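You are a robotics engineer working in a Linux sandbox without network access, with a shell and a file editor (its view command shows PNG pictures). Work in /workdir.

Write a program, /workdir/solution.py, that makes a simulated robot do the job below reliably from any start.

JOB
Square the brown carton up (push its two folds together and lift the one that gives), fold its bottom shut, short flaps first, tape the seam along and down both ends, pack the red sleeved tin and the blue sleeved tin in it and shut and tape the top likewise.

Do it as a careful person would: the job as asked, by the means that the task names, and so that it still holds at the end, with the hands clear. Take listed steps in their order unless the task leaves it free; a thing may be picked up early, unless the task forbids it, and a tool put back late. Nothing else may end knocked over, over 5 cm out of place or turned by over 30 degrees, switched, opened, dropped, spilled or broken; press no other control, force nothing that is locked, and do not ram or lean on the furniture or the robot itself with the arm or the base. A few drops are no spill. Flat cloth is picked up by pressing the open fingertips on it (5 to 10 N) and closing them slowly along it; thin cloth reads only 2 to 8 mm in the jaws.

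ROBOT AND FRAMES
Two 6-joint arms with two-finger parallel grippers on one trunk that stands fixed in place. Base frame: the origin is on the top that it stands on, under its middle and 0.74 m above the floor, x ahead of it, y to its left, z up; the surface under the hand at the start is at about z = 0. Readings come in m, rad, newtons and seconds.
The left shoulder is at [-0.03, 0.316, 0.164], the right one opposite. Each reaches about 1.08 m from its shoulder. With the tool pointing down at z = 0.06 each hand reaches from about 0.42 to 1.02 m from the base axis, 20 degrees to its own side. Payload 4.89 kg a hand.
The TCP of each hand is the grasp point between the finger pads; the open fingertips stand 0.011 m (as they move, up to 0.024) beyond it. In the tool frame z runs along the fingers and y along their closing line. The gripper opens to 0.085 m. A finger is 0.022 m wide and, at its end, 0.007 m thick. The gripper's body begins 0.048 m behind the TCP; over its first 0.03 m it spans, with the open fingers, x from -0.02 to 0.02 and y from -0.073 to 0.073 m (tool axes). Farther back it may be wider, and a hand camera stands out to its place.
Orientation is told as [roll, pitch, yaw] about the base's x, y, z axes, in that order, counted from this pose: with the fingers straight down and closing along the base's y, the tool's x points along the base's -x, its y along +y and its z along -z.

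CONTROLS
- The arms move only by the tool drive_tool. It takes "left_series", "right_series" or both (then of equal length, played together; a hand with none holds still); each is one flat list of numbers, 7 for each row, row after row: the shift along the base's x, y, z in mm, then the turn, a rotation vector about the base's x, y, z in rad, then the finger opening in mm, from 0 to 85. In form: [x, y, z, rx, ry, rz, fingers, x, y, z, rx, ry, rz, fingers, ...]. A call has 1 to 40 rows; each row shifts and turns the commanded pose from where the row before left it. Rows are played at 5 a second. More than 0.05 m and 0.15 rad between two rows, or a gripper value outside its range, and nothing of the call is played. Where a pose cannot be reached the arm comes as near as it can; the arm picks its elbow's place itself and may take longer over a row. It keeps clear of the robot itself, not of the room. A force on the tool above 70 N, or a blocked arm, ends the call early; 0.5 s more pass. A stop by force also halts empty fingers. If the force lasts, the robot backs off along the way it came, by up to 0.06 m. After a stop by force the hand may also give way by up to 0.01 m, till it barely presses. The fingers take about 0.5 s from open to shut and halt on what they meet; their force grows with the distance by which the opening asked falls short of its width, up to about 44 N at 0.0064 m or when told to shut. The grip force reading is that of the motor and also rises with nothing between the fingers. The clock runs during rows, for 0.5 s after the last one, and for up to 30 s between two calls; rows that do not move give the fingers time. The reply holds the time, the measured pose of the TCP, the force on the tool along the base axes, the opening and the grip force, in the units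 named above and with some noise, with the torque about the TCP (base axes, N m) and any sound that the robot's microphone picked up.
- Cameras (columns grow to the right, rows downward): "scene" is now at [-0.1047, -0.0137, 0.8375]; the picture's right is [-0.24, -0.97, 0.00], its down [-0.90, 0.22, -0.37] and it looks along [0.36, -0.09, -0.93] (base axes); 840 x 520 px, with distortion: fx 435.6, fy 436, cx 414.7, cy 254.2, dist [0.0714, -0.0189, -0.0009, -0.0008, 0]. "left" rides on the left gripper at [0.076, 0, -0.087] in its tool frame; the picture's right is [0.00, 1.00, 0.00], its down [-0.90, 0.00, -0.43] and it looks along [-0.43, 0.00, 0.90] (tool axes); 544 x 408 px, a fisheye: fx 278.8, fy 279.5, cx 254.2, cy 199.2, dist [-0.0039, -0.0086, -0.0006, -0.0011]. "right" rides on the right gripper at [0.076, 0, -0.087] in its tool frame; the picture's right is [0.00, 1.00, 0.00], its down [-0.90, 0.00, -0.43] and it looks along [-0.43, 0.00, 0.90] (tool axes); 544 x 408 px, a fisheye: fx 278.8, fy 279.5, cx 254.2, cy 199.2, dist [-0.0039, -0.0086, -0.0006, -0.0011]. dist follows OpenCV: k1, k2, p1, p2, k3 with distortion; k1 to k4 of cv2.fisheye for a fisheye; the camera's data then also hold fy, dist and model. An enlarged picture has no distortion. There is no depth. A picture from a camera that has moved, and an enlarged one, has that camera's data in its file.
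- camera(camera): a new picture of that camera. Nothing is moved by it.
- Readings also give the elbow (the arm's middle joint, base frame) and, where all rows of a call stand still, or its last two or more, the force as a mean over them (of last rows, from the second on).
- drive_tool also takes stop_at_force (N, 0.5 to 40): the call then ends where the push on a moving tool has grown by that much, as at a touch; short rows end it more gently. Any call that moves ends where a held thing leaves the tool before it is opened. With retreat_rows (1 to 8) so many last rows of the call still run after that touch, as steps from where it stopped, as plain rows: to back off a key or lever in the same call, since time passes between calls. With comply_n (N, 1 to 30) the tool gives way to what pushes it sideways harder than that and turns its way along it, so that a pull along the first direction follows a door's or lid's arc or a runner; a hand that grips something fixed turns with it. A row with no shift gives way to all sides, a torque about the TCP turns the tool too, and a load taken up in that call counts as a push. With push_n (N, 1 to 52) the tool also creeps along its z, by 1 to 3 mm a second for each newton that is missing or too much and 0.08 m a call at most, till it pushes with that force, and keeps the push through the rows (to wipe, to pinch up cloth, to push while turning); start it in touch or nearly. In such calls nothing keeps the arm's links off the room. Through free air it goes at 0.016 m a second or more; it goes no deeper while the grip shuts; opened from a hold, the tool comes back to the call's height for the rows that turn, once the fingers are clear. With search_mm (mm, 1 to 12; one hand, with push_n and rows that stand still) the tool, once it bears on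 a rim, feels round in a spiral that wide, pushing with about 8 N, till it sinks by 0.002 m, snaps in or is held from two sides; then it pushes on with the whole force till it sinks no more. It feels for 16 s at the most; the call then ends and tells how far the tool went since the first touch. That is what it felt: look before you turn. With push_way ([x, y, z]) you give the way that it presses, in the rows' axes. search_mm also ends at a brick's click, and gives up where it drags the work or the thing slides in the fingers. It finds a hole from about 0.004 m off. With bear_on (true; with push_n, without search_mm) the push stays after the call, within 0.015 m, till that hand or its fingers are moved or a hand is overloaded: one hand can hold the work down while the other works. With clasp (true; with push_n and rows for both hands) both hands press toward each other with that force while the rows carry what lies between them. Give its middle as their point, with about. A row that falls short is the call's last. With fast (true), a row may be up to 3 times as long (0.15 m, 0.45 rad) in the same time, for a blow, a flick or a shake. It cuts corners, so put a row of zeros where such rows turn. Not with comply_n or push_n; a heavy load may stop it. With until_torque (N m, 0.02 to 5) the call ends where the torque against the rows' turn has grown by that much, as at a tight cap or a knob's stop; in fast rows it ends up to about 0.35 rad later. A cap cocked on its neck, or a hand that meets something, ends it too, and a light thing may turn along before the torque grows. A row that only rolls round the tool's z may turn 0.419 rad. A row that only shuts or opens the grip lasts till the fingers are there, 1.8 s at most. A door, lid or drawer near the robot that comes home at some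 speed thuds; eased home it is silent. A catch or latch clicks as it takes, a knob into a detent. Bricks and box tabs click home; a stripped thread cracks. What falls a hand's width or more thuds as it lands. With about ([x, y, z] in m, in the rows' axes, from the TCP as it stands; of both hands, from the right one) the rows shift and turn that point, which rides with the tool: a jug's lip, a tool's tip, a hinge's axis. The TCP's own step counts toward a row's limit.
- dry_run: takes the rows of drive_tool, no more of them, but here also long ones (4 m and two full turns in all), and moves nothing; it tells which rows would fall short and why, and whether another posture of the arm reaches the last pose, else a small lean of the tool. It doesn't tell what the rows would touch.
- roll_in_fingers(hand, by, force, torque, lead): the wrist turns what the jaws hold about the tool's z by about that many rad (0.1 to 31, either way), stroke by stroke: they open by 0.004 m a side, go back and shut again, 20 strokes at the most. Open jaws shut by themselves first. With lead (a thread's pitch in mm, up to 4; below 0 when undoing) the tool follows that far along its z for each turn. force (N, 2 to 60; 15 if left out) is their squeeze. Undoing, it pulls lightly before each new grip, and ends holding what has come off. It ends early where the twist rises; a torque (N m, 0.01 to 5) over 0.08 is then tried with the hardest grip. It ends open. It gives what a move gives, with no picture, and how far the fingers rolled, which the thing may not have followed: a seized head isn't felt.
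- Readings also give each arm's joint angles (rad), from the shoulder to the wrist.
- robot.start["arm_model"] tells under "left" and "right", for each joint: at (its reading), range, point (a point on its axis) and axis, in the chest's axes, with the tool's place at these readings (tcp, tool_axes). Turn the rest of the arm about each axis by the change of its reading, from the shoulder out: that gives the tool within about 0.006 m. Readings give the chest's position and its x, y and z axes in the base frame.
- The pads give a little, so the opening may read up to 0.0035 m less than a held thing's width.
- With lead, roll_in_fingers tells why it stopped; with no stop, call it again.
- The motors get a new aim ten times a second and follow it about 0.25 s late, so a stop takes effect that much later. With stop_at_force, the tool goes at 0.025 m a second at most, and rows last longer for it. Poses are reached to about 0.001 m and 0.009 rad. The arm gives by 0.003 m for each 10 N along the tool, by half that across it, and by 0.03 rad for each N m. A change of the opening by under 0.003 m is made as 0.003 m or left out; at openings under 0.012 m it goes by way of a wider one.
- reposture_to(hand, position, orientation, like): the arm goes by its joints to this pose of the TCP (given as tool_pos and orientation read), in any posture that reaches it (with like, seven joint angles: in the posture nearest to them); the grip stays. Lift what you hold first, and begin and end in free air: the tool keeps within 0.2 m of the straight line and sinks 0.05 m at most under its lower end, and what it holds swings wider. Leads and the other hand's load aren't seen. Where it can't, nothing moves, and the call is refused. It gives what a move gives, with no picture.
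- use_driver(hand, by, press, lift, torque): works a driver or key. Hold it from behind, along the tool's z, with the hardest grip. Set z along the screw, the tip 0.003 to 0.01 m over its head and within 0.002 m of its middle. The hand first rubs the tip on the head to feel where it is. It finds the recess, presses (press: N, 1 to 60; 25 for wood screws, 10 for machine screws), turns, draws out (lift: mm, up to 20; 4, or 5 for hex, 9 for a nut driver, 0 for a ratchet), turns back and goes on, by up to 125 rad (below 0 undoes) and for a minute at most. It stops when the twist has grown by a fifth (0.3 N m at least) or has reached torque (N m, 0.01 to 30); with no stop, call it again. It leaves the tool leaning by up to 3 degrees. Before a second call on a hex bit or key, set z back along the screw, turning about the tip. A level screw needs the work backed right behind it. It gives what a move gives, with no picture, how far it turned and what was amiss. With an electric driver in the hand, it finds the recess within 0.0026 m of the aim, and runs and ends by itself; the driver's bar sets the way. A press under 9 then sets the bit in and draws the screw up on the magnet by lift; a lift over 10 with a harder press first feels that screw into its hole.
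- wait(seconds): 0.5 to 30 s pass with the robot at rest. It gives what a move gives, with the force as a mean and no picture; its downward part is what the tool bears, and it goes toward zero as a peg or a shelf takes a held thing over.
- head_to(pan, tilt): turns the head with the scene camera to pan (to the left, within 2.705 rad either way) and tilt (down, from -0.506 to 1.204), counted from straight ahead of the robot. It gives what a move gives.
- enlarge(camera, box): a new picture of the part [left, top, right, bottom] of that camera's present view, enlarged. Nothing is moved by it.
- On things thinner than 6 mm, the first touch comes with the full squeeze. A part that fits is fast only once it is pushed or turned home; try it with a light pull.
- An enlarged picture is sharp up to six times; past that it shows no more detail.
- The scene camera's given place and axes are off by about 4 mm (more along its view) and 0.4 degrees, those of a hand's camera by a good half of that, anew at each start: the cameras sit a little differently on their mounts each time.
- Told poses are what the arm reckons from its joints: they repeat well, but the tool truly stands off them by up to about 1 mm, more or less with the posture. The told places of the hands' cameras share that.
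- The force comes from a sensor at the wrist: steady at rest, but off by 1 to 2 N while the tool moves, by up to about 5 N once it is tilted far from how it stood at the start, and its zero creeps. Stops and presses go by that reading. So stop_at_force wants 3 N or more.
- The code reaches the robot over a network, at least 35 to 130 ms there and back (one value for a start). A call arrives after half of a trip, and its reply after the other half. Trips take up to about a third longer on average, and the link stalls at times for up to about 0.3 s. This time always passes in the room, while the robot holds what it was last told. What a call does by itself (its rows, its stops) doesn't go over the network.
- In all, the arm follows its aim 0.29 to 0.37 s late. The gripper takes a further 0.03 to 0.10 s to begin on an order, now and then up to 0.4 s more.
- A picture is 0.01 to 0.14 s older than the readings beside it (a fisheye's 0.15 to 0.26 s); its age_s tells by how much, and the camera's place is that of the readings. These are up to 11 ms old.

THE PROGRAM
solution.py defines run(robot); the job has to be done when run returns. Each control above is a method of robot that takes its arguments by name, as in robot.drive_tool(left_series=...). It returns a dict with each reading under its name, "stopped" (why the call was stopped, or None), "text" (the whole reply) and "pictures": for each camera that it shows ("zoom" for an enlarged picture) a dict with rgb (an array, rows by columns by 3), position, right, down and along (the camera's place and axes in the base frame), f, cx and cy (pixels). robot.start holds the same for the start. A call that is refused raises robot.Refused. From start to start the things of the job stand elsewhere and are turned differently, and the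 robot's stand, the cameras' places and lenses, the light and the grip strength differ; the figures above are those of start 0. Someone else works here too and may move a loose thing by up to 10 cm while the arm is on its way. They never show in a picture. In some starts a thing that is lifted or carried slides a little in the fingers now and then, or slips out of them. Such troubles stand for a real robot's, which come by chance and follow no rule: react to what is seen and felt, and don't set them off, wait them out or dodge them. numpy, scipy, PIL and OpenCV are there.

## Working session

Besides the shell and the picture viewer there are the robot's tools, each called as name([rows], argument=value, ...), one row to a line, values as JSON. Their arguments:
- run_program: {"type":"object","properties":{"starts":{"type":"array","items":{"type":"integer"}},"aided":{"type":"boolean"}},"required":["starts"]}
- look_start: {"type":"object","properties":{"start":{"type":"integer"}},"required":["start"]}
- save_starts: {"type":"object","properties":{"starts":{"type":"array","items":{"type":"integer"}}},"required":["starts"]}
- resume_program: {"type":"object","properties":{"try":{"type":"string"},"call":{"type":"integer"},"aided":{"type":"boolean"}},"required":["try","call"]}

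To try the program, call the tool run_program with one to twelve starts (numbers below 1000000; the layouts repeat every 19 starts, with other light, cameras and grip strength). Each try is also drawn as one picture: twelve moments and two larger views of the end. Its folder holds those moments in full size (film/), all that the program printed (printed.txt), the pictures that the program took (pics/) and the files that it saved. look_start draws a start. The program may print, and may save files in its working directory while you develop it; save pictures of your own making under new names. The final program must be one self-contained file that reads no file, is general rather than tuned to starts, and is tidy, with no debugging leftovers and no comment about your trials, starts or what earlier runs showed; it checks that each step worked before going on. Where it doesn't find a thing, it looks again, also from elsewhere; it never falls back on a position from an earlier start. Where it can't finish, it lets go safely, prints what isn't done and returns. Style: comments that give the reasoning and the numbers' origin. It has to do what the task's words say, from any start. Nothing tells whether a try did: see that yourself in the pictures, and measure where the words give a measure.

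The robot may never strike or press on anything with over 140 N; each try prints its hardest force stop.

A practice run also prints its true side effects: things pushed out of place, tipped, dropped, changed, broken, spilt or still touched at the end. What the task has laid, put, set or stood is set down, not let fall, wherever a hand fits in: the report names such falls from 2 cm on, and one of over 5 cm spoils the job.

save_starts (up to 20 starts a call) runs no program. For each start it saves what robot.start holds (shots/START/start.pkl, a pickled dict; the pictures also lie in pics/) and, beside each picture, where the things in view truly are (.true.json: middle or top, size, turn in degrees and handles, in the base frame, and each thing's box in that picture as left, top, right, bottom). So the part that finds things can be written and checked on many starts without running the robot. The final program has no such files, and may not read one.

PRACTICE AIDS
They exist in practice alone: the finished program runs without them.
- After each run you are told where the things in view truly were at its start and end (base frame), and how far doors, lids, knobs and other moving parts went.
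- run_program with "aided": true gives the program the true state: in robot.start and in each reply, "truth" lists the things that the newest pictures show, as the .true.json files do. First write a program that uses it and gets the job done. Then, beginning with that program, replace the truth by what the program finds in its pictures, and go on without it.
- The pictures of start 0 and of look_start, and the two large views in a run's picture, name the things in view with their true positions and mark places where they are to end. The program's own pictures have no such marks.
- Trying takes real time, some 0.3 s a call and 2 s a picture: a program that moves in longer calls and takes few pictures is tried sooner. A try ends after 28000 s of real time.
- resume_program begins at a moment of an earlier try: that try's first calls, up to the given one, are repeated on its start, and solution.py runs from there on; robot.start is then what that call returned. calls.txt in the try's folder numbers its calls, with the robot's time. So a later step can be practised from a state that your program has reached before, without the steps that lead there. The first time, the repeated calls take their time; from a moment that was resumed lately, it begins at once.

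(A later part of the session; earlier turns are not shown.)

```bash
cd /workdir; ls; cat dev/xlib.py
```

```text
__pycache__
dev
pics
runs
shots
solution.py
start0
v
import numpy as np, cv2, time
from scipy.spatial.transform import Rotation as Rot
np.set_printoptions(precision=4,suppress=True,linewidth=200)
R0=np.diag([-1.,1.,-1.]); Z=np.array([0,0,1.]); X=np.array([1.,0,0]); Y=np.array([0,1.,0])
rad=np.radians
def unit(v): v=np.asarray(v,float); return v/np.linalg.norm(v)
def rot(axis,a): return Rot.from_rotvec(unit(axis)*a).as_matrix()
def T(p,R=np.eye(3)):
    M=np.eye(4); M[:3,:3]=R; M[:3,3]=p; return M
def inv(M): return T(-M[:3,:3].T@M[:3,3],M[:3,:3].T)
def ap(M,p): return np.asarray(p,float)@M[:3,:3].T+M[:3,3]
def frame(z,x):
    z=unit(z); x=unit(np.asarray(x,float)-z*(np.asarray(x,float)@z)); return np.column_stack([x,np.cross(z,x),z])
def down(yaw): return rot(Z,yaw)@R0
def lerp(A,B,s):
    w=Rot.from_matrix(B[:3,:3]@A[:3,:3].T).as_rotvec()
    return T(A[:3,3]+(B[:3,3]-A[:3,3])*s,Rot.from_rotvec(w*s).as_matrix()@A[:3,:3])
def gap(A,B): return np.linalg.norm(A[:3,3]-B[:3,3]),Rot.from_matrix(B[:3,:3]@A[:3,:3].T).magnitude()
class Bot:
    def __init__(s,robot):
        s.robot=robot; s.r=robot.start; s.truth={}
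        if 'left_tool_pos' not in s.r: s.r=robot.wait(seconds=0.5)
        s.note(s.r)
        s.cmd={h:s.pose(h) for h in('left','right')}
        s.grip={h:min(85,s.r[h+'_grip_width']*1000) for h in s.cmd}
        for h in s.cmd:
            if s.r[h+'_grip_force']>10 or s.grip[h]<2: s.grip[h]=0
    def note(s,r):
        if 'left_tool_pos' in r: s.r=r
        for t in r.get('truth',[]): s.truth[t['name']]=t
        return r
    def pose(s,h): return T(s.r[h+'_tool_pos'],Rot.from_euler('xyz',s.r[h+'_orientation']).as_matrix()@R0)
    def F(s,h): return np.array(s.r[h+'_wrist_force'])
    def rep(s,tag='',hs=('left','right')):
        o=tag+' t=%.0f'%s.r['time']
        for h in hs:
            o+=' |%s p%s F%s M%s w%.1f'%(h[0],np.round(np.array(s.r[h+'_tool_pos'])*1000).astype(int).tolist(),s.r[h+'_wrist_force'],s.r[h+'_wrist_torque'],s.r[h+'_grip_width']*1000)
        if s.r['stopped']: o+=' STOP '+str(s.r['stopped']).replace('stopped in ','').replace('the force on the tool changed by as much as was asked','force').split('; the commanded')[0]
        ex=[k for k in s.r if not k.startswith(('left_','right_','chest','head','time','text','stopped','pictures','truth','arm_model')) and 'joints allow' not in k]
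        for k in ex: o+=' {%s: %s}'%(k,s.r[k])
        print(o.replace(', ',','))
    def play(s,paths,grips=None,**kw):
        n=max(len(p) for p in paths.values()); grips=grips or {}
        s.grip.update(grips)
        for a in range(0,n,40):
            ser={}
            for h,p in paths.items():
                rows=[]
                for i in range(a,min(n,a+40)):
                    B=p[min(i,len(p)-1)];A=s.cmd[h]
                    rows+=list((B[:3,3]-A[:3,3])*1000)+list(Rot.from_matrix(B[:3,:3]@A[:3,:3].T).as_rotvec())+[s.grip[h]]
                    s.cmd[h]=B
                ser[h+'_series']=[float(x) for x in rows]
            r=s.note(s.robot.drive_tool(**ser,**kw))
            for h in paths:
                if h+' hand out of reach' in r['text']: print('REACH',[l for l in r['text'].split('\n') if 'out of reach' in l][0][-110:]); s.cmd[h]=s.pose(h)
            if r['stopped']:
                for h in paths: s.cmd[h]=s.pose(h)
                return r
        return r
    def go(s,left=None,right=None,step=0.04,turn=0.13,gl=None,gr=None,n=1,**kw):
        g={h:v for h,v in(('left',left),('right',right)) if v is not None}
        gr_={h:v for h,v in(('left',gl),('right',gr)) if v is not None}
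        for h in gr_: g.setdefault(h,s.cmd[h])
        g={h:(v if isinstance(v,list) else [v]) for h,v in g.items()}
        m=max(len(v) for v in g.values()); paths={h:[] for h in g}; cur=dict(s.cmd)
        for k in range(m):
            tg={h:v[min(k,len(v)-1)] for h,v in g.items()}
            N=n
            for h in g:
                d,a=gap(cur[h],tg[h]); N=max(N,int(np.ceil(d/step-1e-6)),int(np.ceil(a/turn-1e-6)))
            for h in g:
                paths[h]+=[lerp(cur[h],tg[h],(i+1)/N) for i in range(N)]; cur[h]=tg[h]
        return s.play(paths,gr_,**kw)
    def rep_to(s,h,M,flip):
        q=ik(h,M,flip); r=s.note(s.robot.reposture_to(hand=h,position=[float(x) for x in M[:3,3]],orientation=rpy(M),like=q7(q))); s.cmd[h]=M; return r
    def by(s,h,d): return T(d)@s.cmd[h]
    def wait(s,t=0.5): return s.note(s.robot.wait(seconds=t))
    def cam(s,c='scene'): return s.note(s.robot.camera(camera=c))['pictures'][c]
    def zoom(s,p,half=0.2,c='scene'):
        P=getattr(s,'sc',None)
        if P is None or c!='scene': P=s.cam(c)
        if c=='scene': s.sc=P
        u=project(P,p); d=np.linalg.norm(np.asarray(p)-P['position']); k=P['f']*half/d
        H,W=P['rgb'].shape[:2]
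        box=[max(0,u[0]-k*1.3),max(0,u[1]-k),min(W,u[0]+k*1.3),min(H,u[1]+k)]
        return s.note(s.robot.enlarge(camera=c,box=[int(b) for b in box]))['pictures']['zoom']
    def head(s,pan,tilt): s.sc=None; return s.note(s.robot.head_to(pan=pan,tilt=tilt))
    def carton(s,tag=''):
        print(tag,' '.join('%s=%.0f'%(''.join(w[0] for w in k.split()[2:4]),t['now']) for k,t in sorted(s.truth.items()) if 'now' in t),[v for k,v in s.truth.get('brown carton',{}).items() if k in('centre','yaw','tilt')])
        for k in [k for k in s.truth if 'carton' in k]: del s.truth[k]
def project(P,p):
    q=(np.asarray(p,float)-P['position'])@np.column_stack([P['right'],P['down'],P['along']])
    x,y,z=q[...,0],q[...,1],q[...,2]; m=P.get('model'); k=P.get('dist')
    if m=='fisheye':
        r=np.hypot(x,y)+1e-12; t=np.arctan2(r,z); td=t*(1+k[0]*t**2+k[1]*t**4+k[2]*t**6+k[3]*t**8); x,y=x/r*td,y/r*td
    else:
        x,y=x/z,y/z
        if m=='radial':
            r2=x*x+y*y; f=1+k[0]*r2+k[1]*r2**2+k[4]*r2**3
            x,y=x*f+2*k[2]*x*y+k[3]*(r2+2*x*x),y*f+k[2]*(r2+2*y*y)+2*k[3]*x*y
    return np.stack([P['f']*x+P['cx'],P.get('fy',P['f'])*y+P['cy']],-1)
def ray(P,uv):
    uv=np.asarray(uv,float); x=(uv[...,0]-P['cx'])/P['f']; y=(uv[...,1]-P['cy'])/P.get('fy',P['f']); m=P.get('model');k=P.get('dist')
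    if m=='fisheye':
        td=np.hypot(x,y)+1e-12;t=td.copy()
        for _ in range(8): t=td/(1+k[0]*t**2+k[1]*t**4+k[2]*t**6+k[3]*t**8)
        d=np.stack([x/td*np.sin(t),y/td*np.sin(t),np.cos(t)],-1)
    else:
        if m=='radial':
            x0,y0=x,y
            for _ in range(8):
                r2=x*x+y*y; f=1+k[0]*r2+k[1]*r2**2+k[4]*r2**3
                x,y=(x0-2*k[2]*x*y-k[3]*(r2+2*x*x))/f,(y0-k[2]*(r2+2*y*y)-2*k[3]*x*y)/f
        d=np.stack([x,y,np.ones_like(x)],-1); d=d/np.linalg.norm(d,axis=-1,keepdims=True)
    return d@np.array([P['right'],P['down'],P['along']])
def onplane(P,uv,z):
    d=ray(P,uv); return np.asarray(P['position'])+d*((z-P['position'][2])/d[...,2:3])
def loadpic(f):
    import json
    P=json.load(open(f.replace('.png','.json')))
    P={k:(np.array(v) if isinstance(v,list) else v) for k,v in P.items()}; P['rgb']=cv2.imread(f)[...,::-1].copy(); return P
def cframe(b):
    c=b.truth['brown carton']; a=rad(c['yaw'])
    u=np.array([np.cos(a),np.sin(a),0]); o=np.array(c['centre']); o[2]=0
    return o,u,np.cross(Z,u)
def at(p,R,q): return T(np.asarray(p)-R@np.asarray(q,float),R)
def lean(d,a): return -Z*np.cos(a)+np.asarray(d)*np.sin(a)
CAMAX=unit([-0.431,0,0.902]); CAMP=np.array([0.076,0,-0.087])
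def look(p,tg,Rn=R0):
    al=unit(np.asarray(tg)-p); a0=Rn@CAMAX; w=np.cross(a0,al); R=rot(w,np.arctan2(np.linalg.norm(w),a0@al))@Rn
    return at(p,R,CAMP)
MIR=np.diag([1.,-1,1,1]); BASE=np.array([0.06,-0.42,0.164])
QLO=np.array([-2.967,-1.658,0.035,-1.152,-2.967,-3.054]);QHI=np.array([2.967,1.955,2.862,4.765,2.967,3.054])
def fk(h,q):
    f=np.array([np.cos(q[0]),np.sin(q[0]),0]);l=np.cross(Z,f)
    e=BASE+0.007*l+0.425*(Z*np.cos(q[1])+f*np.sin(q[1])); w1=e+0.392*(Z*np.cos(q[1]+q[2])+f*np.sin(q[1]+q[2]))
    a=q[1]+q[2]-q[3]; d=f*np.cos(a)-Z*np.sin(a); n=-Z*np.cos(a)-f*np.sin(a); z=l*np.cos(q[4])+n*np.sin(q[4])
    x=rot(z,q[5])@-d; M=T(w1+0.127*l+0.1*d+0.242*z,np.column_stack([x,np.cross(z,x),z]))
    return MIR@M@MIR if h=='left' else M
def ik(h,M,flip=1):
    if h=='left': M=MIR@M@MIR
    z=M[:3,2];w=M[:3,3]-0.242*z-BASE;rho=np.hypot(w[0],w[1])
    if rho<0.135: return None
    q0=np.arctan2(w[1],w[0])-np.arcsin(0.134/rho); q0=(q0+np.pi)%(2*np.pi)-np.pi
    f=np.array([np.cos(q0),np.sin(q0),0]);l=np.cross(Z,f)
    q4=flip*np.arccos(np.clip(z@l,-1,1)); n=(z-l*np.cos(q4))*flip; a=np.arctan2(-n@f,-n[2]); d=f*np.cos(a)-Z*np.sin(a)
    p=w-0.1*d; c=((p@f)**2+p[2]**2-0.425**2-0.392**2)/(2*0.425*0.392)
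    if abs(c)>1: return None
    q2=np.arccos(c);q1=np.arctan2(p@f,p[2])-np.arctan2(0.392*np.sin(q2),0.425+0.392*c)
    q3=(q1+q2-a+1.335)%(2*np.pi)-1.335; q5=np.arctan2(np.cross(-d,M[:3,0])@z,-d@M[:3,0])
    return np.array([q0,q1,q2,q3,q4,q5])
def qof(r,h): q=r[h+'_joint angles']; return np.array(q[:2]+q[3:])
def q7(q): return [float(x) for x in(q[0],q[1],0,*q[2:])]
def rpy(M): return [float(x) for x in Rot.from_matrix(M[:3,:3]@R0).as_euler('xyz')]
def rect(P,G,x0,x1,y0,y1,s,grid,gam=1.0):
    xs=np.arange(x0,x1,s);ys=np.arange(y1,y0,-s); XX,YY=np.meshgrid(xs,ys)
    uv=project(P,ap(G,np.stack([XX,YY,XX*0],-1))).astype(np.float32)
    im=cv2.remap(P['rgb'][...,::-1].copy(),uv[...,0],uv[...,1],cv2.INTER_CUBIC); im=(255*(im/255.)**gam).astype(np.uint8)
    for x in np.arange(np.ceil(x0/grid)*grid,x1,grid):
        c=int(round((x-x0)/s)); im[::3,min(c,im.shape[1]-1)]=(255,255,0); cv2.putText(im,'%d'%round(x*1000),(c+2,12),0,0.35,(0,0,255),1)
    for y in np.arange(np.ceil(y0/grid)*grid,y1,grid):
        c=int(round((y1-y)/s)); im[min(c,im.shape[0]-1),::3]=(255,255,0); cv2.putText(im,'%d'%round(y*1000),(2,c-2),0,0.35,(0,0,255),1)
    return im
NAMES=['base','shoulder','upper','elbow','fore','w1','w2','w3','links','fingers','camera','block']
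def caps(h,q,op=0.085):
    f=np.array([np.cos(q[0]),np.sin(q[0]),0]);l=np.cross(Z,f); up=Z*np.cos(q[1])+f*np.sin(q[1]); fo=Z*np.cos(q[1]+q[2])+f*np.sin(q[1]+q[2])
    e=BASE+0.007*l+0.425*up; w1=e+0.392*fo
    a=q[1]+q[2]-q[3]; d=f*np.cos(a)-Z*np.sin(a); M=fk('right',q); z=M[:3,2]; p5=w1+0.127*l; w=p5+0.1*d
    C=[(BASE-Z*0.1,BASE+Z*0.02,0.06),(BASE+0.038*l,BASE+0.158*l,0.06),(BASE+0.138*l,BASE+0.138*l+0.4*up,0.05),(e+0.02*l,e+0.14*l,0.055),(e+0.01*fo,e+0.39*fo,0.038),
       (w1-0.02*l,w1+0.12*l,0.04),(p5-0.01*d,p5+0.11*d,0.04),(w-0.02*z,w+0.11*z,0.04),(ap(M,[0,-0.05,-0.05]),ap(M,[0,0.05,-0.05]),0.024),
       (ap(M,[0,-op/2-0.003,0.002]),ap(M,[0,op/2+0.003,0.002]),0.012),(ap(M,[0.05,0,-0.112]),ap(M,[0.083,0,-0.1]),0.02),(ap(M,[-0.04,0,-0.103]),ap(M,[-0.04,0,-0.103]),0.026)]
    A=np.array([c[0] for c in C]);B=np.array([c[1] for c in C]); r=np.array([c[2] for c in C])
    if h=='left': A=A*[1,-1,1];B=B*[1,-1,1]
    return A,B,r
def segd(A,B,C,D):
    u=(B-A)[:,None];v=(D-C)[None];w=A[:,None]-C[None]
    a=(u*u).sum(-1)+1e-12;b=(u*v).sum(-1);c=(v*v).sum(-1)+1e-12;d=(u*w).sum(-1);e=(v*w).sum(-1)
    s=np.clip((b*e-c*d)/(a*c-b*b+1e-14),0,1);t=np.clip((b*s+e)/c,0,1);s=np.clip((b*t-d)/a,0,1)
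    return np.linalg.norm(w+s[...,None]*u-t[...,None]*v,axis=-1)
ROLLER=np.array([0.141,-0.05,0.029])
def gunpose(p,s,phi):
    gx=-Z*np.cos(phi)-s*np.sin(phi); gy=-s*np.cos(phi)+Z*np.sin(phi)
    return at(p,np.column_stack([gx,gy,np.cross(gx,gy)]),ROLLER)
POST=(np.array([[0,0,0.1],[0,0,0.0],[0.05,0,0.09]]),np.array([[-0.12,0,0.8],[0,0,0.05],[-0.06,0,0.09]]),np.array([0.03,0.055,0.03]))
OWN=np.full((12,12),-9.)
for i in range(12):
    for j in range(i):
        if i>=5 and j<=2: OWN[i,j]=0.036 if i<8 else 0.032 if i==8 else 0.022
        elif (i>=7 and j in(3,4)) or (i==4 and j<=1): OWN[i,j]=0.03
def clear(h,q,qo=None,op=0.085):
    if q is None: return (-1,'reach')
    m=np.minimum(q-QLO,QHI-q)
    if m.min()<0: return (-0.5,'limit%d'%m.argmin())
    A,B,r=caps(h,q,op); res=[]
    D=segd(A,B,A,B)-r[:,None]-r[None]-OWN; i,j=np.unravel_index(D.argmin(),D.shape); res.append((D[i,j],NAMES[i]+'-'+NAMES[j]))
    D=segd(A,B,*POST[:2])-r[:,None]-POST[2]; i,j=np.unravel_index(D.argmin(),D.shape); res.append((D[i,j],NAMES[i]+'-post'))
    D=(np.minimum(A[:,2],B[:,2])-r); D[[0,9]]=9; res.append((D.min(),NAMES[D.argmin()]+'-table'))
    if qo is not None:
        C,E,s=caps('left' if h=='right' else 'right',qo); D=segd(A,B,C,E)-r[:,None]-s-0.005; i,j=np.unravel_index(D.argmin(),D.shape); res.append((D[i,j],NAMES[i]+'-O'+NAMES[j]))
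    d=min(res); return (round(float(d[0]),3),d[1])
def tiplen(op): return np.interp(op,[0,30,50,70,85],[0.024,0.0236,0.0215,0.017,0.011])
def sup(R,op,n,f=None):
    P=np.array([[x,s*(op/2000+y),tiplen(op)] for x in(-0.011,0.011) for y in(0,0.007) for s in((f,) if f else(1,-1))])
    d=P@R.T@n; return P[d>d.max()-1e-4].mean(0)
def balls(A,B,r,n=5):
    s=np.linspace(0,1,n)[None,:,None]; return (A[:,None]*(1-s)+B[:,None]*s).reshape(-1,3),np.repeat(r,n),np.repeat(np.arange(len(r)),n)
def sdf(P,M,half):
    d=np.abs((P-M[:3,3])@M[:3,:3])-half; return np.linalg.norm(np.maximum(d,0),axis=-1)+np.minimum(d.max(-1),0)
def leafbox(foot,yc,w=0.21):
    R=rot(Y,rad(27)); return T(np.array([foot,yc,0])+R@[0.02,0,0.1485],R),np.array([0.02,w,0.1485])
def room(h,q,boxes,op=0.085):
    P,r,k=balls(*caps(h,q,op),n=6); best=(9,'')
    for name,(M,half) in boxes.items():
        d=sdf(P,M,half)-r; i=d.argmin(); best=min(best,(round(float(d[i]),3),NAMES[k[i]]+'-'+name))
    return best
def grasp(beta,cam=1,x=-0.045):
    b=rad(beta); return T([x,-0.018,0.032],frame([np.sin(b),0,-np.cos(b)],cam*np.array([np.cos(b),0,np.sin(b)])))
def gunboxes(G):
    return {'roll':(G@T([0.033,0.0095,0.029]),np.array([0.05,0.05,0.029])),'nose':(G@T([0.11,-0.035,0.029]),np.array([0.045,0.028,0.029])),'handle':(G@T([-0.085,-0.018,0.027]),np.array([0.068,0.012,0.02]))}
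def hold(p,yaw,ln,cam,op):
    d=np.array([np.cos(rad(yaw)),np.sin(rad(yaw)),0]); R=frame(lean(-d,rad(ln)),cam*d); return at(p,R,sup(R,op,-Z))
```

```bash
cd /workdir; cat dev/mk.sh; cat dev/mock.py; cat dev/mont.py; ls runs; ls dev; wc -l solution.py
```

```text
#!/bin/bash
# usage: mk.sh < experiment body ; builds solution.py from xlib + body
( cat /workdir/dev/xlib.py; cat ) > /workdir/solution.py
python3 -m py_compile /workdir/solution.py
# kinematic dry check of solution.py: mock.py START [leftq rightq]
import sys,pickle,json,importlib.util,numpy as np
sys.path.insert(0,'/workdir/dev'); from xlib import *
import xlib
class Mock:
    class Refused(Exception): pass
    def __init__(s,k):
        d=pickle.load(open(f'/workdir/shots/{k}/start.pkl','rb')); s.d=d; s.n=0
        s.truth=sum([json.load(open(f'/workdir/shots/{k}/pics/000_{c}.true.json'))['things'] for c in('scene','left','right')],[])
        s.q={h:qof(d,h) for h in('left','right')}; s.M={h:fk(h,s.q[h]) for h in s.q}; s.op={h:85 for h in s.q}; s.start=s.reply()
    def reply(s):
        r=dict(s.d); r['text']=''; r['truth']=s.truth; r['pictures']=dict(r['pictures'],zoom=r['pictures']['scene'])
        for h in s.q: r[h+'_tool_pos']=list(s.M[h][:3,3]); r[h+'_orientation']=rpy(s.M[h]); r[h+'_joint angles']=q7(s.q[h]); r[h+'_grip_width']=s.op[h]/1000
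        return r
    def drive_tool(s,left_series=None,right_series=None,**kw):
        s.n+=1; ser={h:np.reshape(v,(-1,7)) for h,v in(('left',left_series),('right',right_series)) if v is not None}; worst={h:(9,'') for h in ser}; sing={}
        for i in range(len(list(ser.values())[0])):
            for h,v in ser.items():
                s.M[h]=T(s.M[h][:3,3]+v[i,:3]/1000,Rot.from_rotvec(v[i,3:6]).as_matrix()@s.M[h][:3,:3]); s.op[h]=v[i,6]
                q=ik(h,s.M[h],np.sign(s.q[h][4])); c=clear(h,q,s.q['left' if h=='right' else 'right'],s.op[h]/1000)
                if q is not None:
                    if np.abs(q-s.q[h]).max()>0.8: c=min(c,(-0.4,'jump%d'%np.abs(q-s.q[h]).argmax()))
                    s.q[h]=q
                if c<worst[h][:2]: worst[h]=c+(i,)
        for h in ser:
            if worst[h][0]<0.003: print('!! line',[f.lineno for f in __import__('traceback').extract_stack() if f.name=='run'][-1]-OFF,h,worst[h],np.round(s.q[h],2),file=sys.stderr)
        return s.reply()
    def reposture_to(s,hand,position,orientation,like):
        s.q[hand]=np.array(like[:2]+like[3:]); s.M[hand]=fk(hand,s.q[hand]); c=clear(hand,s.q[hand])
        if c[0]<0.003: print('!! rep',hand,c,file=sys.stderr)
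        return s.reply()
    def __getattr__(s,n): return lambda **k: s.reply()
OFF=len(open('/workdir/dev/xlib.py').read().split('\n'))-1
sp=importlib.util.spec_from_file_location('sol','/workdir/solution.py'); m=importlib.util.module_from_spec(sp); sp.loader.exec_module(m)
M=Mock(int(sys.argv[1]))
if len(sys.argv)>2:
    for h,a in zip(('left','right'),sys.argv[2:4]): M.q[h]=np.array(eval(a)); M.M[h]=fk(h,M.q[h])
    M.start=M.reply()
import io,contextlib
with contextlib.redirect_stdout(io.StringIO()): m.run(M)
print('mock done',M.n,'calls; q',{h:np.round(q,3).tolist() for h,q in M.q.items()})
import sys,glob,cv2,numpy as np
# mont.py RUN cols width [numbers...]  -> v/a.png
run=sorted(glob.glob('/workdir/runs/%s*'%sys.argv[1]))[-1] if sys.argv[1]!='last' else sorted(glob.glob('/workdir/runs/*'))[-1]
cols=int(sys.argv[2]);W=int(sys.argv[3])
fs=[f for f in sorted(glob.glob(run+'/pics/*.png')) if not f.split('/')[-1].startswith('000')]
sel=sys.argv[4:]
if sel:
    if sel[0].isalpha(): fs=[f for f in fs if sel[0] in f.split('/')[-1]]; sel=sel[1:]
    if sel and ':' in sel[0]: fs=eval('fs[%s]'%sel[0])
    elif sel: fs=[f for f in fs if int(f.split('/')[-1].split('_')[0]) in map(int,sel)]
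ims=[]
for f in fs:
    im=cv2.imread(f); im=cv2.resize(im,(W,int(im.shape[0]*W/im.shape[1])),interpolation=cv2.INTER_AREA)
    cv2.putText(im,f.split('/')[-1][:-4],(4,16),0,0.5,(0,255,255),1); ims.append(im)
rows=[]
for i in range(0,len(ims),cols):
    r=ims[i:i+cols];H=max(x.shape[0] for x in r)
    r=[cv2.copyMakeBorder(x,0,H-x.shape[0],0,0,0) for x in r]+[np.zeros((H,W,3),np.uint8)]*(cols-len(r))
    rows.append(np.hstack(r))
cv2.imwrite('/workdir/v/a.png',np.vstack(rows)); print(run,len(ims))
002_start1
003_start10
004_start10
005_start10
006_start10
007_start1
008_start1
009_start1
010_start1
011_start1
012_start1
013_start1
014_start1
015_start1
016_start1
017_start1
018_start1
019_start1
020_start1
021_start1
022_start1
mk.sh
mock.py
mont.py
tops.py
xlib.py
230 solution.py
```

```bash
cd /workdir; tail -n +183 runs/022_start1/solution.py; echo ------; tail -n +160 runs/021_start1/solution.py | tail -50; ls runs/022_start1 runs/022_start1/pics runs/022_start1/film; tail -8 runs/022_start1/calls.txt | cut -c1-200
```

```text
    gx=-Z*np.cos(phi)-s*np.sin(phi); gy=-s*np.cos(phi)+Z*np.sin(phi)
    return at(p,np.column_stack([gx,gy,np.cross(gx,gy)]),ROLLER)
POST=(np.array([[0,0,0.1],[0,0,0.0],[0.05,0,0.09]]),np.array([[-0.12,0,0.8],[0,0,0.05],[-0.06,0,0.09]]),np.array([0.03,0.055,0.03]))
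OWN=np.full((12,12),-9.)
for i in range(12):
    for j in range(i):
        if i>=5 and j<=2: OWN[i,j]=0.036 if i<8 else 0.032 if i==8 else 0.022
        elif (i>=7 and j in(3,4)) or (i==4 and j<=1): OWN[i,j]=0.03
def clear(h,q,qo=None,op=0.085):
    if q is None: return (-1,'reach')
    m=np.minimum(q-QLO,QHI-q)
    if m.min()<0: return (-0.5,'limit%d'%m.argmin())
    A,B,r=caps(h,q,op); res=[]
    D=segd(A,B,A,B)-r[:,None]-r[None]-OWN; i,j=np.unravel_index(D.argmin(),D.shape); res.append((D[i,j],NAMES[i]+'-'+NAMES[j]))
    D=segd(A,B,*POST[:2])-r[:,None]-POST[2]; i,j=np.unravel_index(D.argmin(),D.shape); res.append((D[i,j],NAMES[i]+'-post'))
    D=(np.minimum(A[:,2],B[:,2])-r); D[[0,9]]=9; res.append((D.min(),NAMES[D.argmin()]+'-table'))
    if qo is not None:
        C,E,s=caps('left' if h=='right' else 'right',qo); D=segd(A,B,C,E)-r[:,None]-s-0.005; i,j=np.unravel_index(D.argmin(),D.shape); res.append((D[i,j],NAMES[i]+'-O'+NAMES[j]))
    d=min(res); return (round(float(d[0]),3),d[1])
def tiplen(op): return np.interp(op,[0,30,50,70,85],[0.024,0.0236,0.0215,0.017,0.011])
def sup(R,op,n,f=None):
    P=np.array([[x,s*(op/2000+y),tiplen(op)] for x in(-0.011,0.011) for y in(0,0.007) for s in((f,) if f else(1,-1))])
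    d=P@R.T@n; return P[d>d.max()-1e-4].mean(0)
def clasp(h,c,lam,psi,op,d):
    n=Y if h=='right' else -Y
    z=n*np.cos(rad(lam))+(-Z*np.cos(rad(psi))+X*np.sin(rad(psi)))*np.sin(rad(lam)); R=frame(z,-n)
    return at(c-n*(0.104-d),R,sup(R,op,n))
def run(robot):
    b=Bot(robot); A=np.array; c=A([0.3,-0.028,0.079])
    L=lambda c,psi,d: clasp('left',c,58,psi,60,d); R=lambda c,d: clasp('right',c,55,-25,0,d)
    b.go(left=[L(c+Z*0.1,14,-0.03),L(c,14,-0.015)],right=[R(c+Z*0.12,-0.03),R(c,-0.015)],gl=60,gr=0)
    b.go(left=L(c,14,0.002),right=R(c,0.002),step=0.003); b.rep('clasp')
    b.go(left=L(c+Z*0.02,14,0.002),right=R(c+Z*0.02,0.002),step=0.01); b.rep('up'); b.cam(); b.carton()
    P=[(c+Z*(0.079*np.cos(rad(a))+0.1255*np.sin(rad(a))-0.079+0.015)-X*0.02*a/90,14-a) for a in range(6,91,6)]
    b.go(left=[L(p,a,0.002) for p,a in P],right=[R(p,0.002) for p,a in P]); b.rep('rolled'); b.cam(); b.carton()
    c=A([0.28,-0.028,0.1255])
    b.go(left=L(c,-76,0.002),right=R(c,0.002),step=0.004); b.rep('down')
    b.go(left=L(c,-76,-0.02),right=R(c,-0.02),step=0.005); b.zoom(c,0.2); b.carton()
    def F(h,a,r=0.055,ln=20):
        n=Y if h=='right' else -Y; a=rad(a); Rm=frame(lean(n,rad(ln)),-n)
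        nf=n*np.cos(a)-Z*np.sin(a); p=A([0.28,-0.028,0.176])-n*0.1+(Z*np.cos(a)+n*np.sin(a))*r-nf*0.004
        return at(p,Rm,sup(Rm,0,nf))
    b.go(left=[T(Y*0.03+Z*0.02)@F('left',-10),F('left',-10)],right=[T(-Y*0.03+Z*0.02)@F('right',-10),F('right',-10)],gl=0)
    for a0,a1 in((0,30),(40,60),(70,90),(100,130)):
        b.go(left=[F('left',a) for a in range(a0,a1+1,10)],right=[F('right',a) for a in range(a0,a1+1,10)],step=0.006); b.wait(); b.rep('f%d'%a1); b.cam(); b.carton()
    b.wait(3)
    b.go(left=[F('left',a) for a in range(120,59,-10)],right=[F('right',a) for a in range(120,59,-10)],step=0.008)
    b.go(left=b.by('left',Z*0.1+Y*0.05),right=b.by('right',Z*0.1-Y*0.05)); b.zoom(c+Z*0.05,0.17); b.carton()
------
       (w1-0.02*l,w1+0.12*l,0.04),(p5-0.01*d,p5+0.11*d,0.04),(w-0.02*z,w+0.11*z,0.04),(ap(M,[0,-0.05,-0.05]),ap(M,[0,0.05,-0.05]),0.024),
       (ap(M,[0,-op/2-0.003,0.002]),ap(M,[0,op/2+0.003,0.002]),0.012),(ap(M,[0.05,0,-0.112]),ap(M,[0.083,0,-0.1]),0.02),(ap(M,[-0.04,0,-0.103]),ap(M,[-0.04,0,-0.103]),0.026)]
    A=np.array([c[0] for c in C]);B=np.array([c[1] for c in C]); r=np.array([c[2] for c in C])
    if h=='left': A=A*[1,-1,1];B=B*[1,-1,1]
    return A,B,r
def segd(A,B,C,D):
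    u=(B-A)[:,None];v=(D-C)[None];w=A[:,None]-C[None]
    a=(u*u).sum(-1)+1e-12;b=(u*v).sum(-1);c=(v*v).sum(-1)+1e-12;d=(u*w).sum(-1);e=(v*w).sum(-1)
    s=np.clip((b*e-c*d)/(a*c-b*b+1e-14),0,1);t=np.clip((b*s+e)/c,0,1);s=np.clip((b*t-d)/a,0,1)
    return np.linalg.norm(w+s[...,None]*u-t[...,None]*v,axis=-1)
ROLLER=np.array([0.141,-0.05,0.029])
def gunpose(p,s,phi):
    gx=-Z*np.cos(phi)-s*np.sin(phi); gy=-s*np.cos(phi)+Z*np.sin(phi)
    return at(p,np.column_stack([gx,gy,np.cross(gx,gy)]),ROLLER)
POST=(np.array([[0,0,0.1],[0,0,0.0],[0.05,0,0.09]]),np.array([[-0.12,0,0.8],[0,0,0.05],[-0.06,0,0.09]]),np.array([0.03,0.055,0.03]))
OWN=np.full((12,12),-9.)
for i in range(12):
    for j in range(i):
        if i>=5 and j<=2: OWN[i,j]=0.036 if i<8 else 0.032 if i==8 else 0.022
        elif (i>=7 and j in(3,4)) or (i==4 and j<=1): OWN[i,j]=0.03
def clear(h,q,qo=None,op=0.085):
    if q is None: return (-1,'reach')
    m=np.minimum(q-QLO,QHI-q)
    if m.min()<0: return (-0.5,'limit%d'%m.argmin())
    A,B,r=caps(h,q,op); res=[]
    D=segd(A,B,A,B)-r[:,None]-r[None]-OWN; i,j=np.unravel_index(D.argmin(),D.shape); res.append((D[i,j],NAMES[i]+'-'+NAMES[j]))
    D=segd(A,B,*POST[:2])-r[:,None]-POST[2]; i,j=np.unravel_index(D.argmin(),D.shape); res.append((D[i,j],NAMES[i]+'-post'))
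    D=(np.minimum(A[:,2],B[:,2])-r); D[[0,9]]=9; res.append((D.min(),NAMES[D.argmin()]+'-table'))
    if qo is not None:
        C,E,s=caps('left' if h=='right' else 'right',qo); D=segd(A,B,C,E)-r[:,None]-s-0.005; i,j=np.unravel_index(D.argmin(),D.shape); res.append((D[i,j],NAMES[i]+'-O'+NAMES[j]))
    d=min(res); return (round(float(d[0]),3),d[1])
def tiplen(op): return np.interp(op,[0,30,50,70,85],[0.024,0.0236,0.0215,0.017,0.011])
def sup(R,op,n,f=None):
    P=np.array([[x,s*(op/2000+y),tiplen(op)] for x in(-0.011,0.011) for y in(0,0.007) for s in((f,) if f else(1,-1))])
    d=P@R.T@n; return P[d>d.max()-1e-4].mean(0)
def run(robot):
    b=Bot(robot); A=np.array; o=A([0.3,-0.03,0]); u=-Y; t=X; b.grip={'left':50,'right':50}
    q=A([-0.011,0,0.0212])
    def Lp(d=0,z=0.002,LL=25): return at(o-u*(0.1-d)+Z*z,frame(lean(u,rad(LL)),-u),q)
    def c(th): return o+u*(0.1+0.15*np.cos(rad(th)))+Z*(0.004+0.15*np.sin(rad(th)))
    def Rp(th,d=0,z=0.002): return at(c(th)-u*d+Z*z,frame(lean(-u,rad(15)),u),q)
    b.go(left=Lp(0,0.004,10),right=Rp(65,0,0.001),step=0.012)
    b.go(right=[Rp(th,0,-0.001) for th in range(70,91,5)],left=Lp(-0.003,0.0095),step=0.012); b.rep('90'); b.cam(); b.carton()
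    b.go(right=Rp(90,0,-0.005),step=0.002); b.rep('press'); b.cam(); b.carton()
    b.go(left=[Lp(-0.02,0.01),Lp(-0.07,0.03),Lp(-0.16,0.15)],step=0.015); b.rep('left off'); b.cam(); b.carton()
    for a,e in((95,111),(115,126),(130,136)):
        b.go(right=[Rp(th,0,-0.004+0.004*(th-90)/45) for th in range(a,e,5)],step=0.01); b.rep(str(e-1),['right']); b.cam(); b.carton()
    b.zoom(o+Z*0.08,0.2); b.wait(5); b.rep('wait',['right'])
    b.go(right=[Rp(th,0,0.001) for th in range(130,79,-5)]+[Rp(80,-0.02,0.04)],step=0.01); b.rep('back',['right']); b.cam(); b.carton()
    b.wait(10); b.cam(); b.carton()
runs/022_start1:
calls.txt
film
film.png
pics
printed.txt
solution.py

runs/022_start1/film:
00_12s.png
01_28s.png
02_34s.png
03_46s.png
04_57s.png
05_63s.png
06_67s.png
07_70s.png
08_77s.png
09_84s.png
10_88s.png
11_97s.png

runs/022_start1/pics:
039_scene.json
039_scene.png
044_scene.json
044_scene.png
046_scene.json
046_scene.png
049_scene.json
049_scene.png
050_zoom.json
050_zoom.png
055_scene.json
055_scene.png
058_scene.json
058_scene.png
061_scene.json
061_scene.png
064_scene.json
064_scene.png
069_zoom.json
069_zoom.png
48 84.3 s camera
49 86.7 s drive_tool
50 87.8 s wait
51 87.8 s camera
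52 91.4 s wait
53 95.0 s drive_tool
54 96.4 s drive_tool
55 96.5 s enlarge
```

View /workdir/start0/pics/000_scene.png

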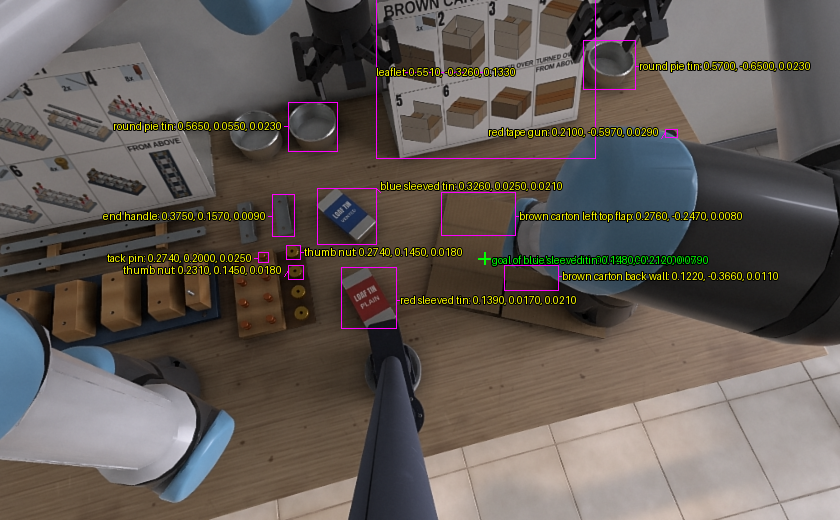

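```bash
cd /workdir; ls v; ls runs/002_start1/pics runs/003_start10/pics runs/004_start10/pics | head -60; python3 -c "
import json
for t in json.load(open('shots/1/pics/000_scene.true.json'))['things']: print(t)
" | cut -c1-330
```

```text
a.png
m0.png
m1.png
m2.png
m3.png
runs/002_start1/pics:
000_left.json
000_left.png
000_right.json
000_right.png
000_scene.json
000_scene.png
001_zoom.json
001_zoom.png
002_zoom.json
002_zoom.png
003_zoom.json
003_zoom.png
006_zoom.json
006_zoom.png
007_zoom.json
007_zoom.png
008_zoom.json
008_zoom.png
011_right.json
011_right.png

runs/003_start10/pics:
000_left.json
000_left.png
000_right.json
000_right.png
000_scene.json
000_scene.png
013_scene.json
013_scene.png
014_zoom.json
014_zoom.png
017_zoom.json
017_zoom.png
021_zoom.json
021_zoom.png
024_zoom.json
024_zoom.png

runs/004_start10/pics:
000_left.json
000_left.png
000_right.json
000_right.png
000_scene.json
000_scene.png
009_scene.json
009_scene.png
010_zoom.json
010_zoom.png
015_zoom.json
015_zoom.png
018_zoom.json
018_zoom.png
023_zoom.json
023_zoom.png
{'name': 'brown carton', 'centre': [0.305, 0.1, 0.002], 'size': [0.2, 0.101, 0.004], 'yaw': -83.0, 'tilt': 0, 'foot_top_z': [0.0, 0.004]}
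{'name': 'red sleeved tin', 'centre': [0.218, 0.287, 0.021], 'size': [0.057, 0.117, 0.042], 'yaw': -137.0, 'tilt': 0, 'foot_top_z': [0.0, 0.042], 'box': [301, 253, 358, 299]}
{'name': 'brown carton inside', 'top': [0.261, 0.095, 0.079], 'size': [0.188, 0.138], 'yaw': -83.0}
{'name': 'blue sleeved tin', 'centre': [0.439, 0.297, 0.021], 'size': [0.057, 0.117, 0.042], 'yaw': -126.0, 'tilt': 0, 'foot_top_z': [0.0, 0.042], 'box': [329, 177, 379, 220]}
{'name': 'leaflet', 'centre': [0.578, -0.007, 0.133], 'size': [0.42, 0.193, 0.265], 'yaw': -95.0, 'tilt': 0, 'foot_top_z': [0.0, 0.265], 'box': [393, 65, 606, 234]}
{'name': 'flat strap', 'centre': [0.418, 0.75, 0.015], 'size': [0.378, 0.02, 0.002], 'yaw': -90.0, 'tilt': 0, 'foot_top_z': [0.014, 0.017], 'box': [167, 169, 188, 178]}
{'name': 'flat strap', 'centre': [0.466, 0.75, 0.015], 'size': [0.378, 0.02, 0.002], 'yaw': -90.0, 'tilt': 0, 'foot_top_z': [0.014, 0.017]}
{'name': 'brown carton left top flap', 'centre': [0.386, 0.135, 0.008], 'handles': [[0.416, 0.139, 0.008]], 'moves': 'turns', 'axis': [-0.12, 0.99, -0.03], 'pivot': [0.348, 0.131, 0.008], 'now': 0.0, 'shut_open': [90.0, 0.0], 'box': [381, 217, 441, 248]}
{'name': 'brown carton front top flap', 'centre': [0.393, 0.111, 0.002], 'handles': [[0.423, 0.114, 0.002]], 'moves': 'turns', 'axis': [0.12, -0.99, 0.0], 'pivot': [0.355, 0.106, 0.002], 'now': 0.0, 'shut_open': [90.0, 0.0], 'box': [388, 217, 444, 248]}
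{'name': 'brown carton back top flap', 'centre': [0.411, -0.038, 0.011], 'handles': [[0.441, -0.034, 0.011]], 'moves': 'turns', 'axis': [-0.12, 0.99, 0.0], 'pivot': [0.374, -0.043, 0.011], 'now': 0.0, 'shut_open': [90.0, 0.0], 'box': [441, 220, 521, 253]}
{'name': 'leaflet', 'centre': [0.597, 0.75, 0.133], 'size': [0.42, 0.193, 0.265], 'yaw': -90.0, 'tilt': 0, 'foot_top_z': [0.0, 0.265], 'box': [92, 11, 302, 170]}
{'name': 'brown carton left wall', 'centre': [0.302, 0.125, 0.008], 'moves': 'turns', 'axis': [-0.99, -0.12, 0.0], 'pivot': [0.311, 0.05, 0.009], 'now': 2.0, 'shut_open': [90.0, 0.0], 'box': [374, 243, 440, 283]}
{'name': 'brown carton back wall', 'centre': [0.323, -0.049, 0.011], 'moves': 'turns', 'axis': [-0.99, -0.12, 0.0], 'pivot': [0.335, -0.148, 0.009], 'now': 178.0, 'shut_open': [90.0, 0.0], 'box': [436, 246, 524, 294]}
{'name': 'tack pin', 'centre': [0.324, 0.495, 0.025], 'size': [0.014, 0.014, 0.04], 'yaw': -90.0, 'tilt': 0, 'foot_top_z': [0.005, 0.045]}
{'name': 'tack pin', 'centre': [0.281, 0.495, 0.025], 'size': [0.014, 0.014, 0.04], 'yaw': -90.0, 'tilt': 0, 'foot_top_z': [0.005, 0.045]}
{'name': 'tack pin', 'centre': [0.238, 0.495, 0.025], 'size': [0.014, 0.014, 0.04], 'yaw': -90.0, 'tilt': 0, 'foot_top_z': [0.005, 0.045]}
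```

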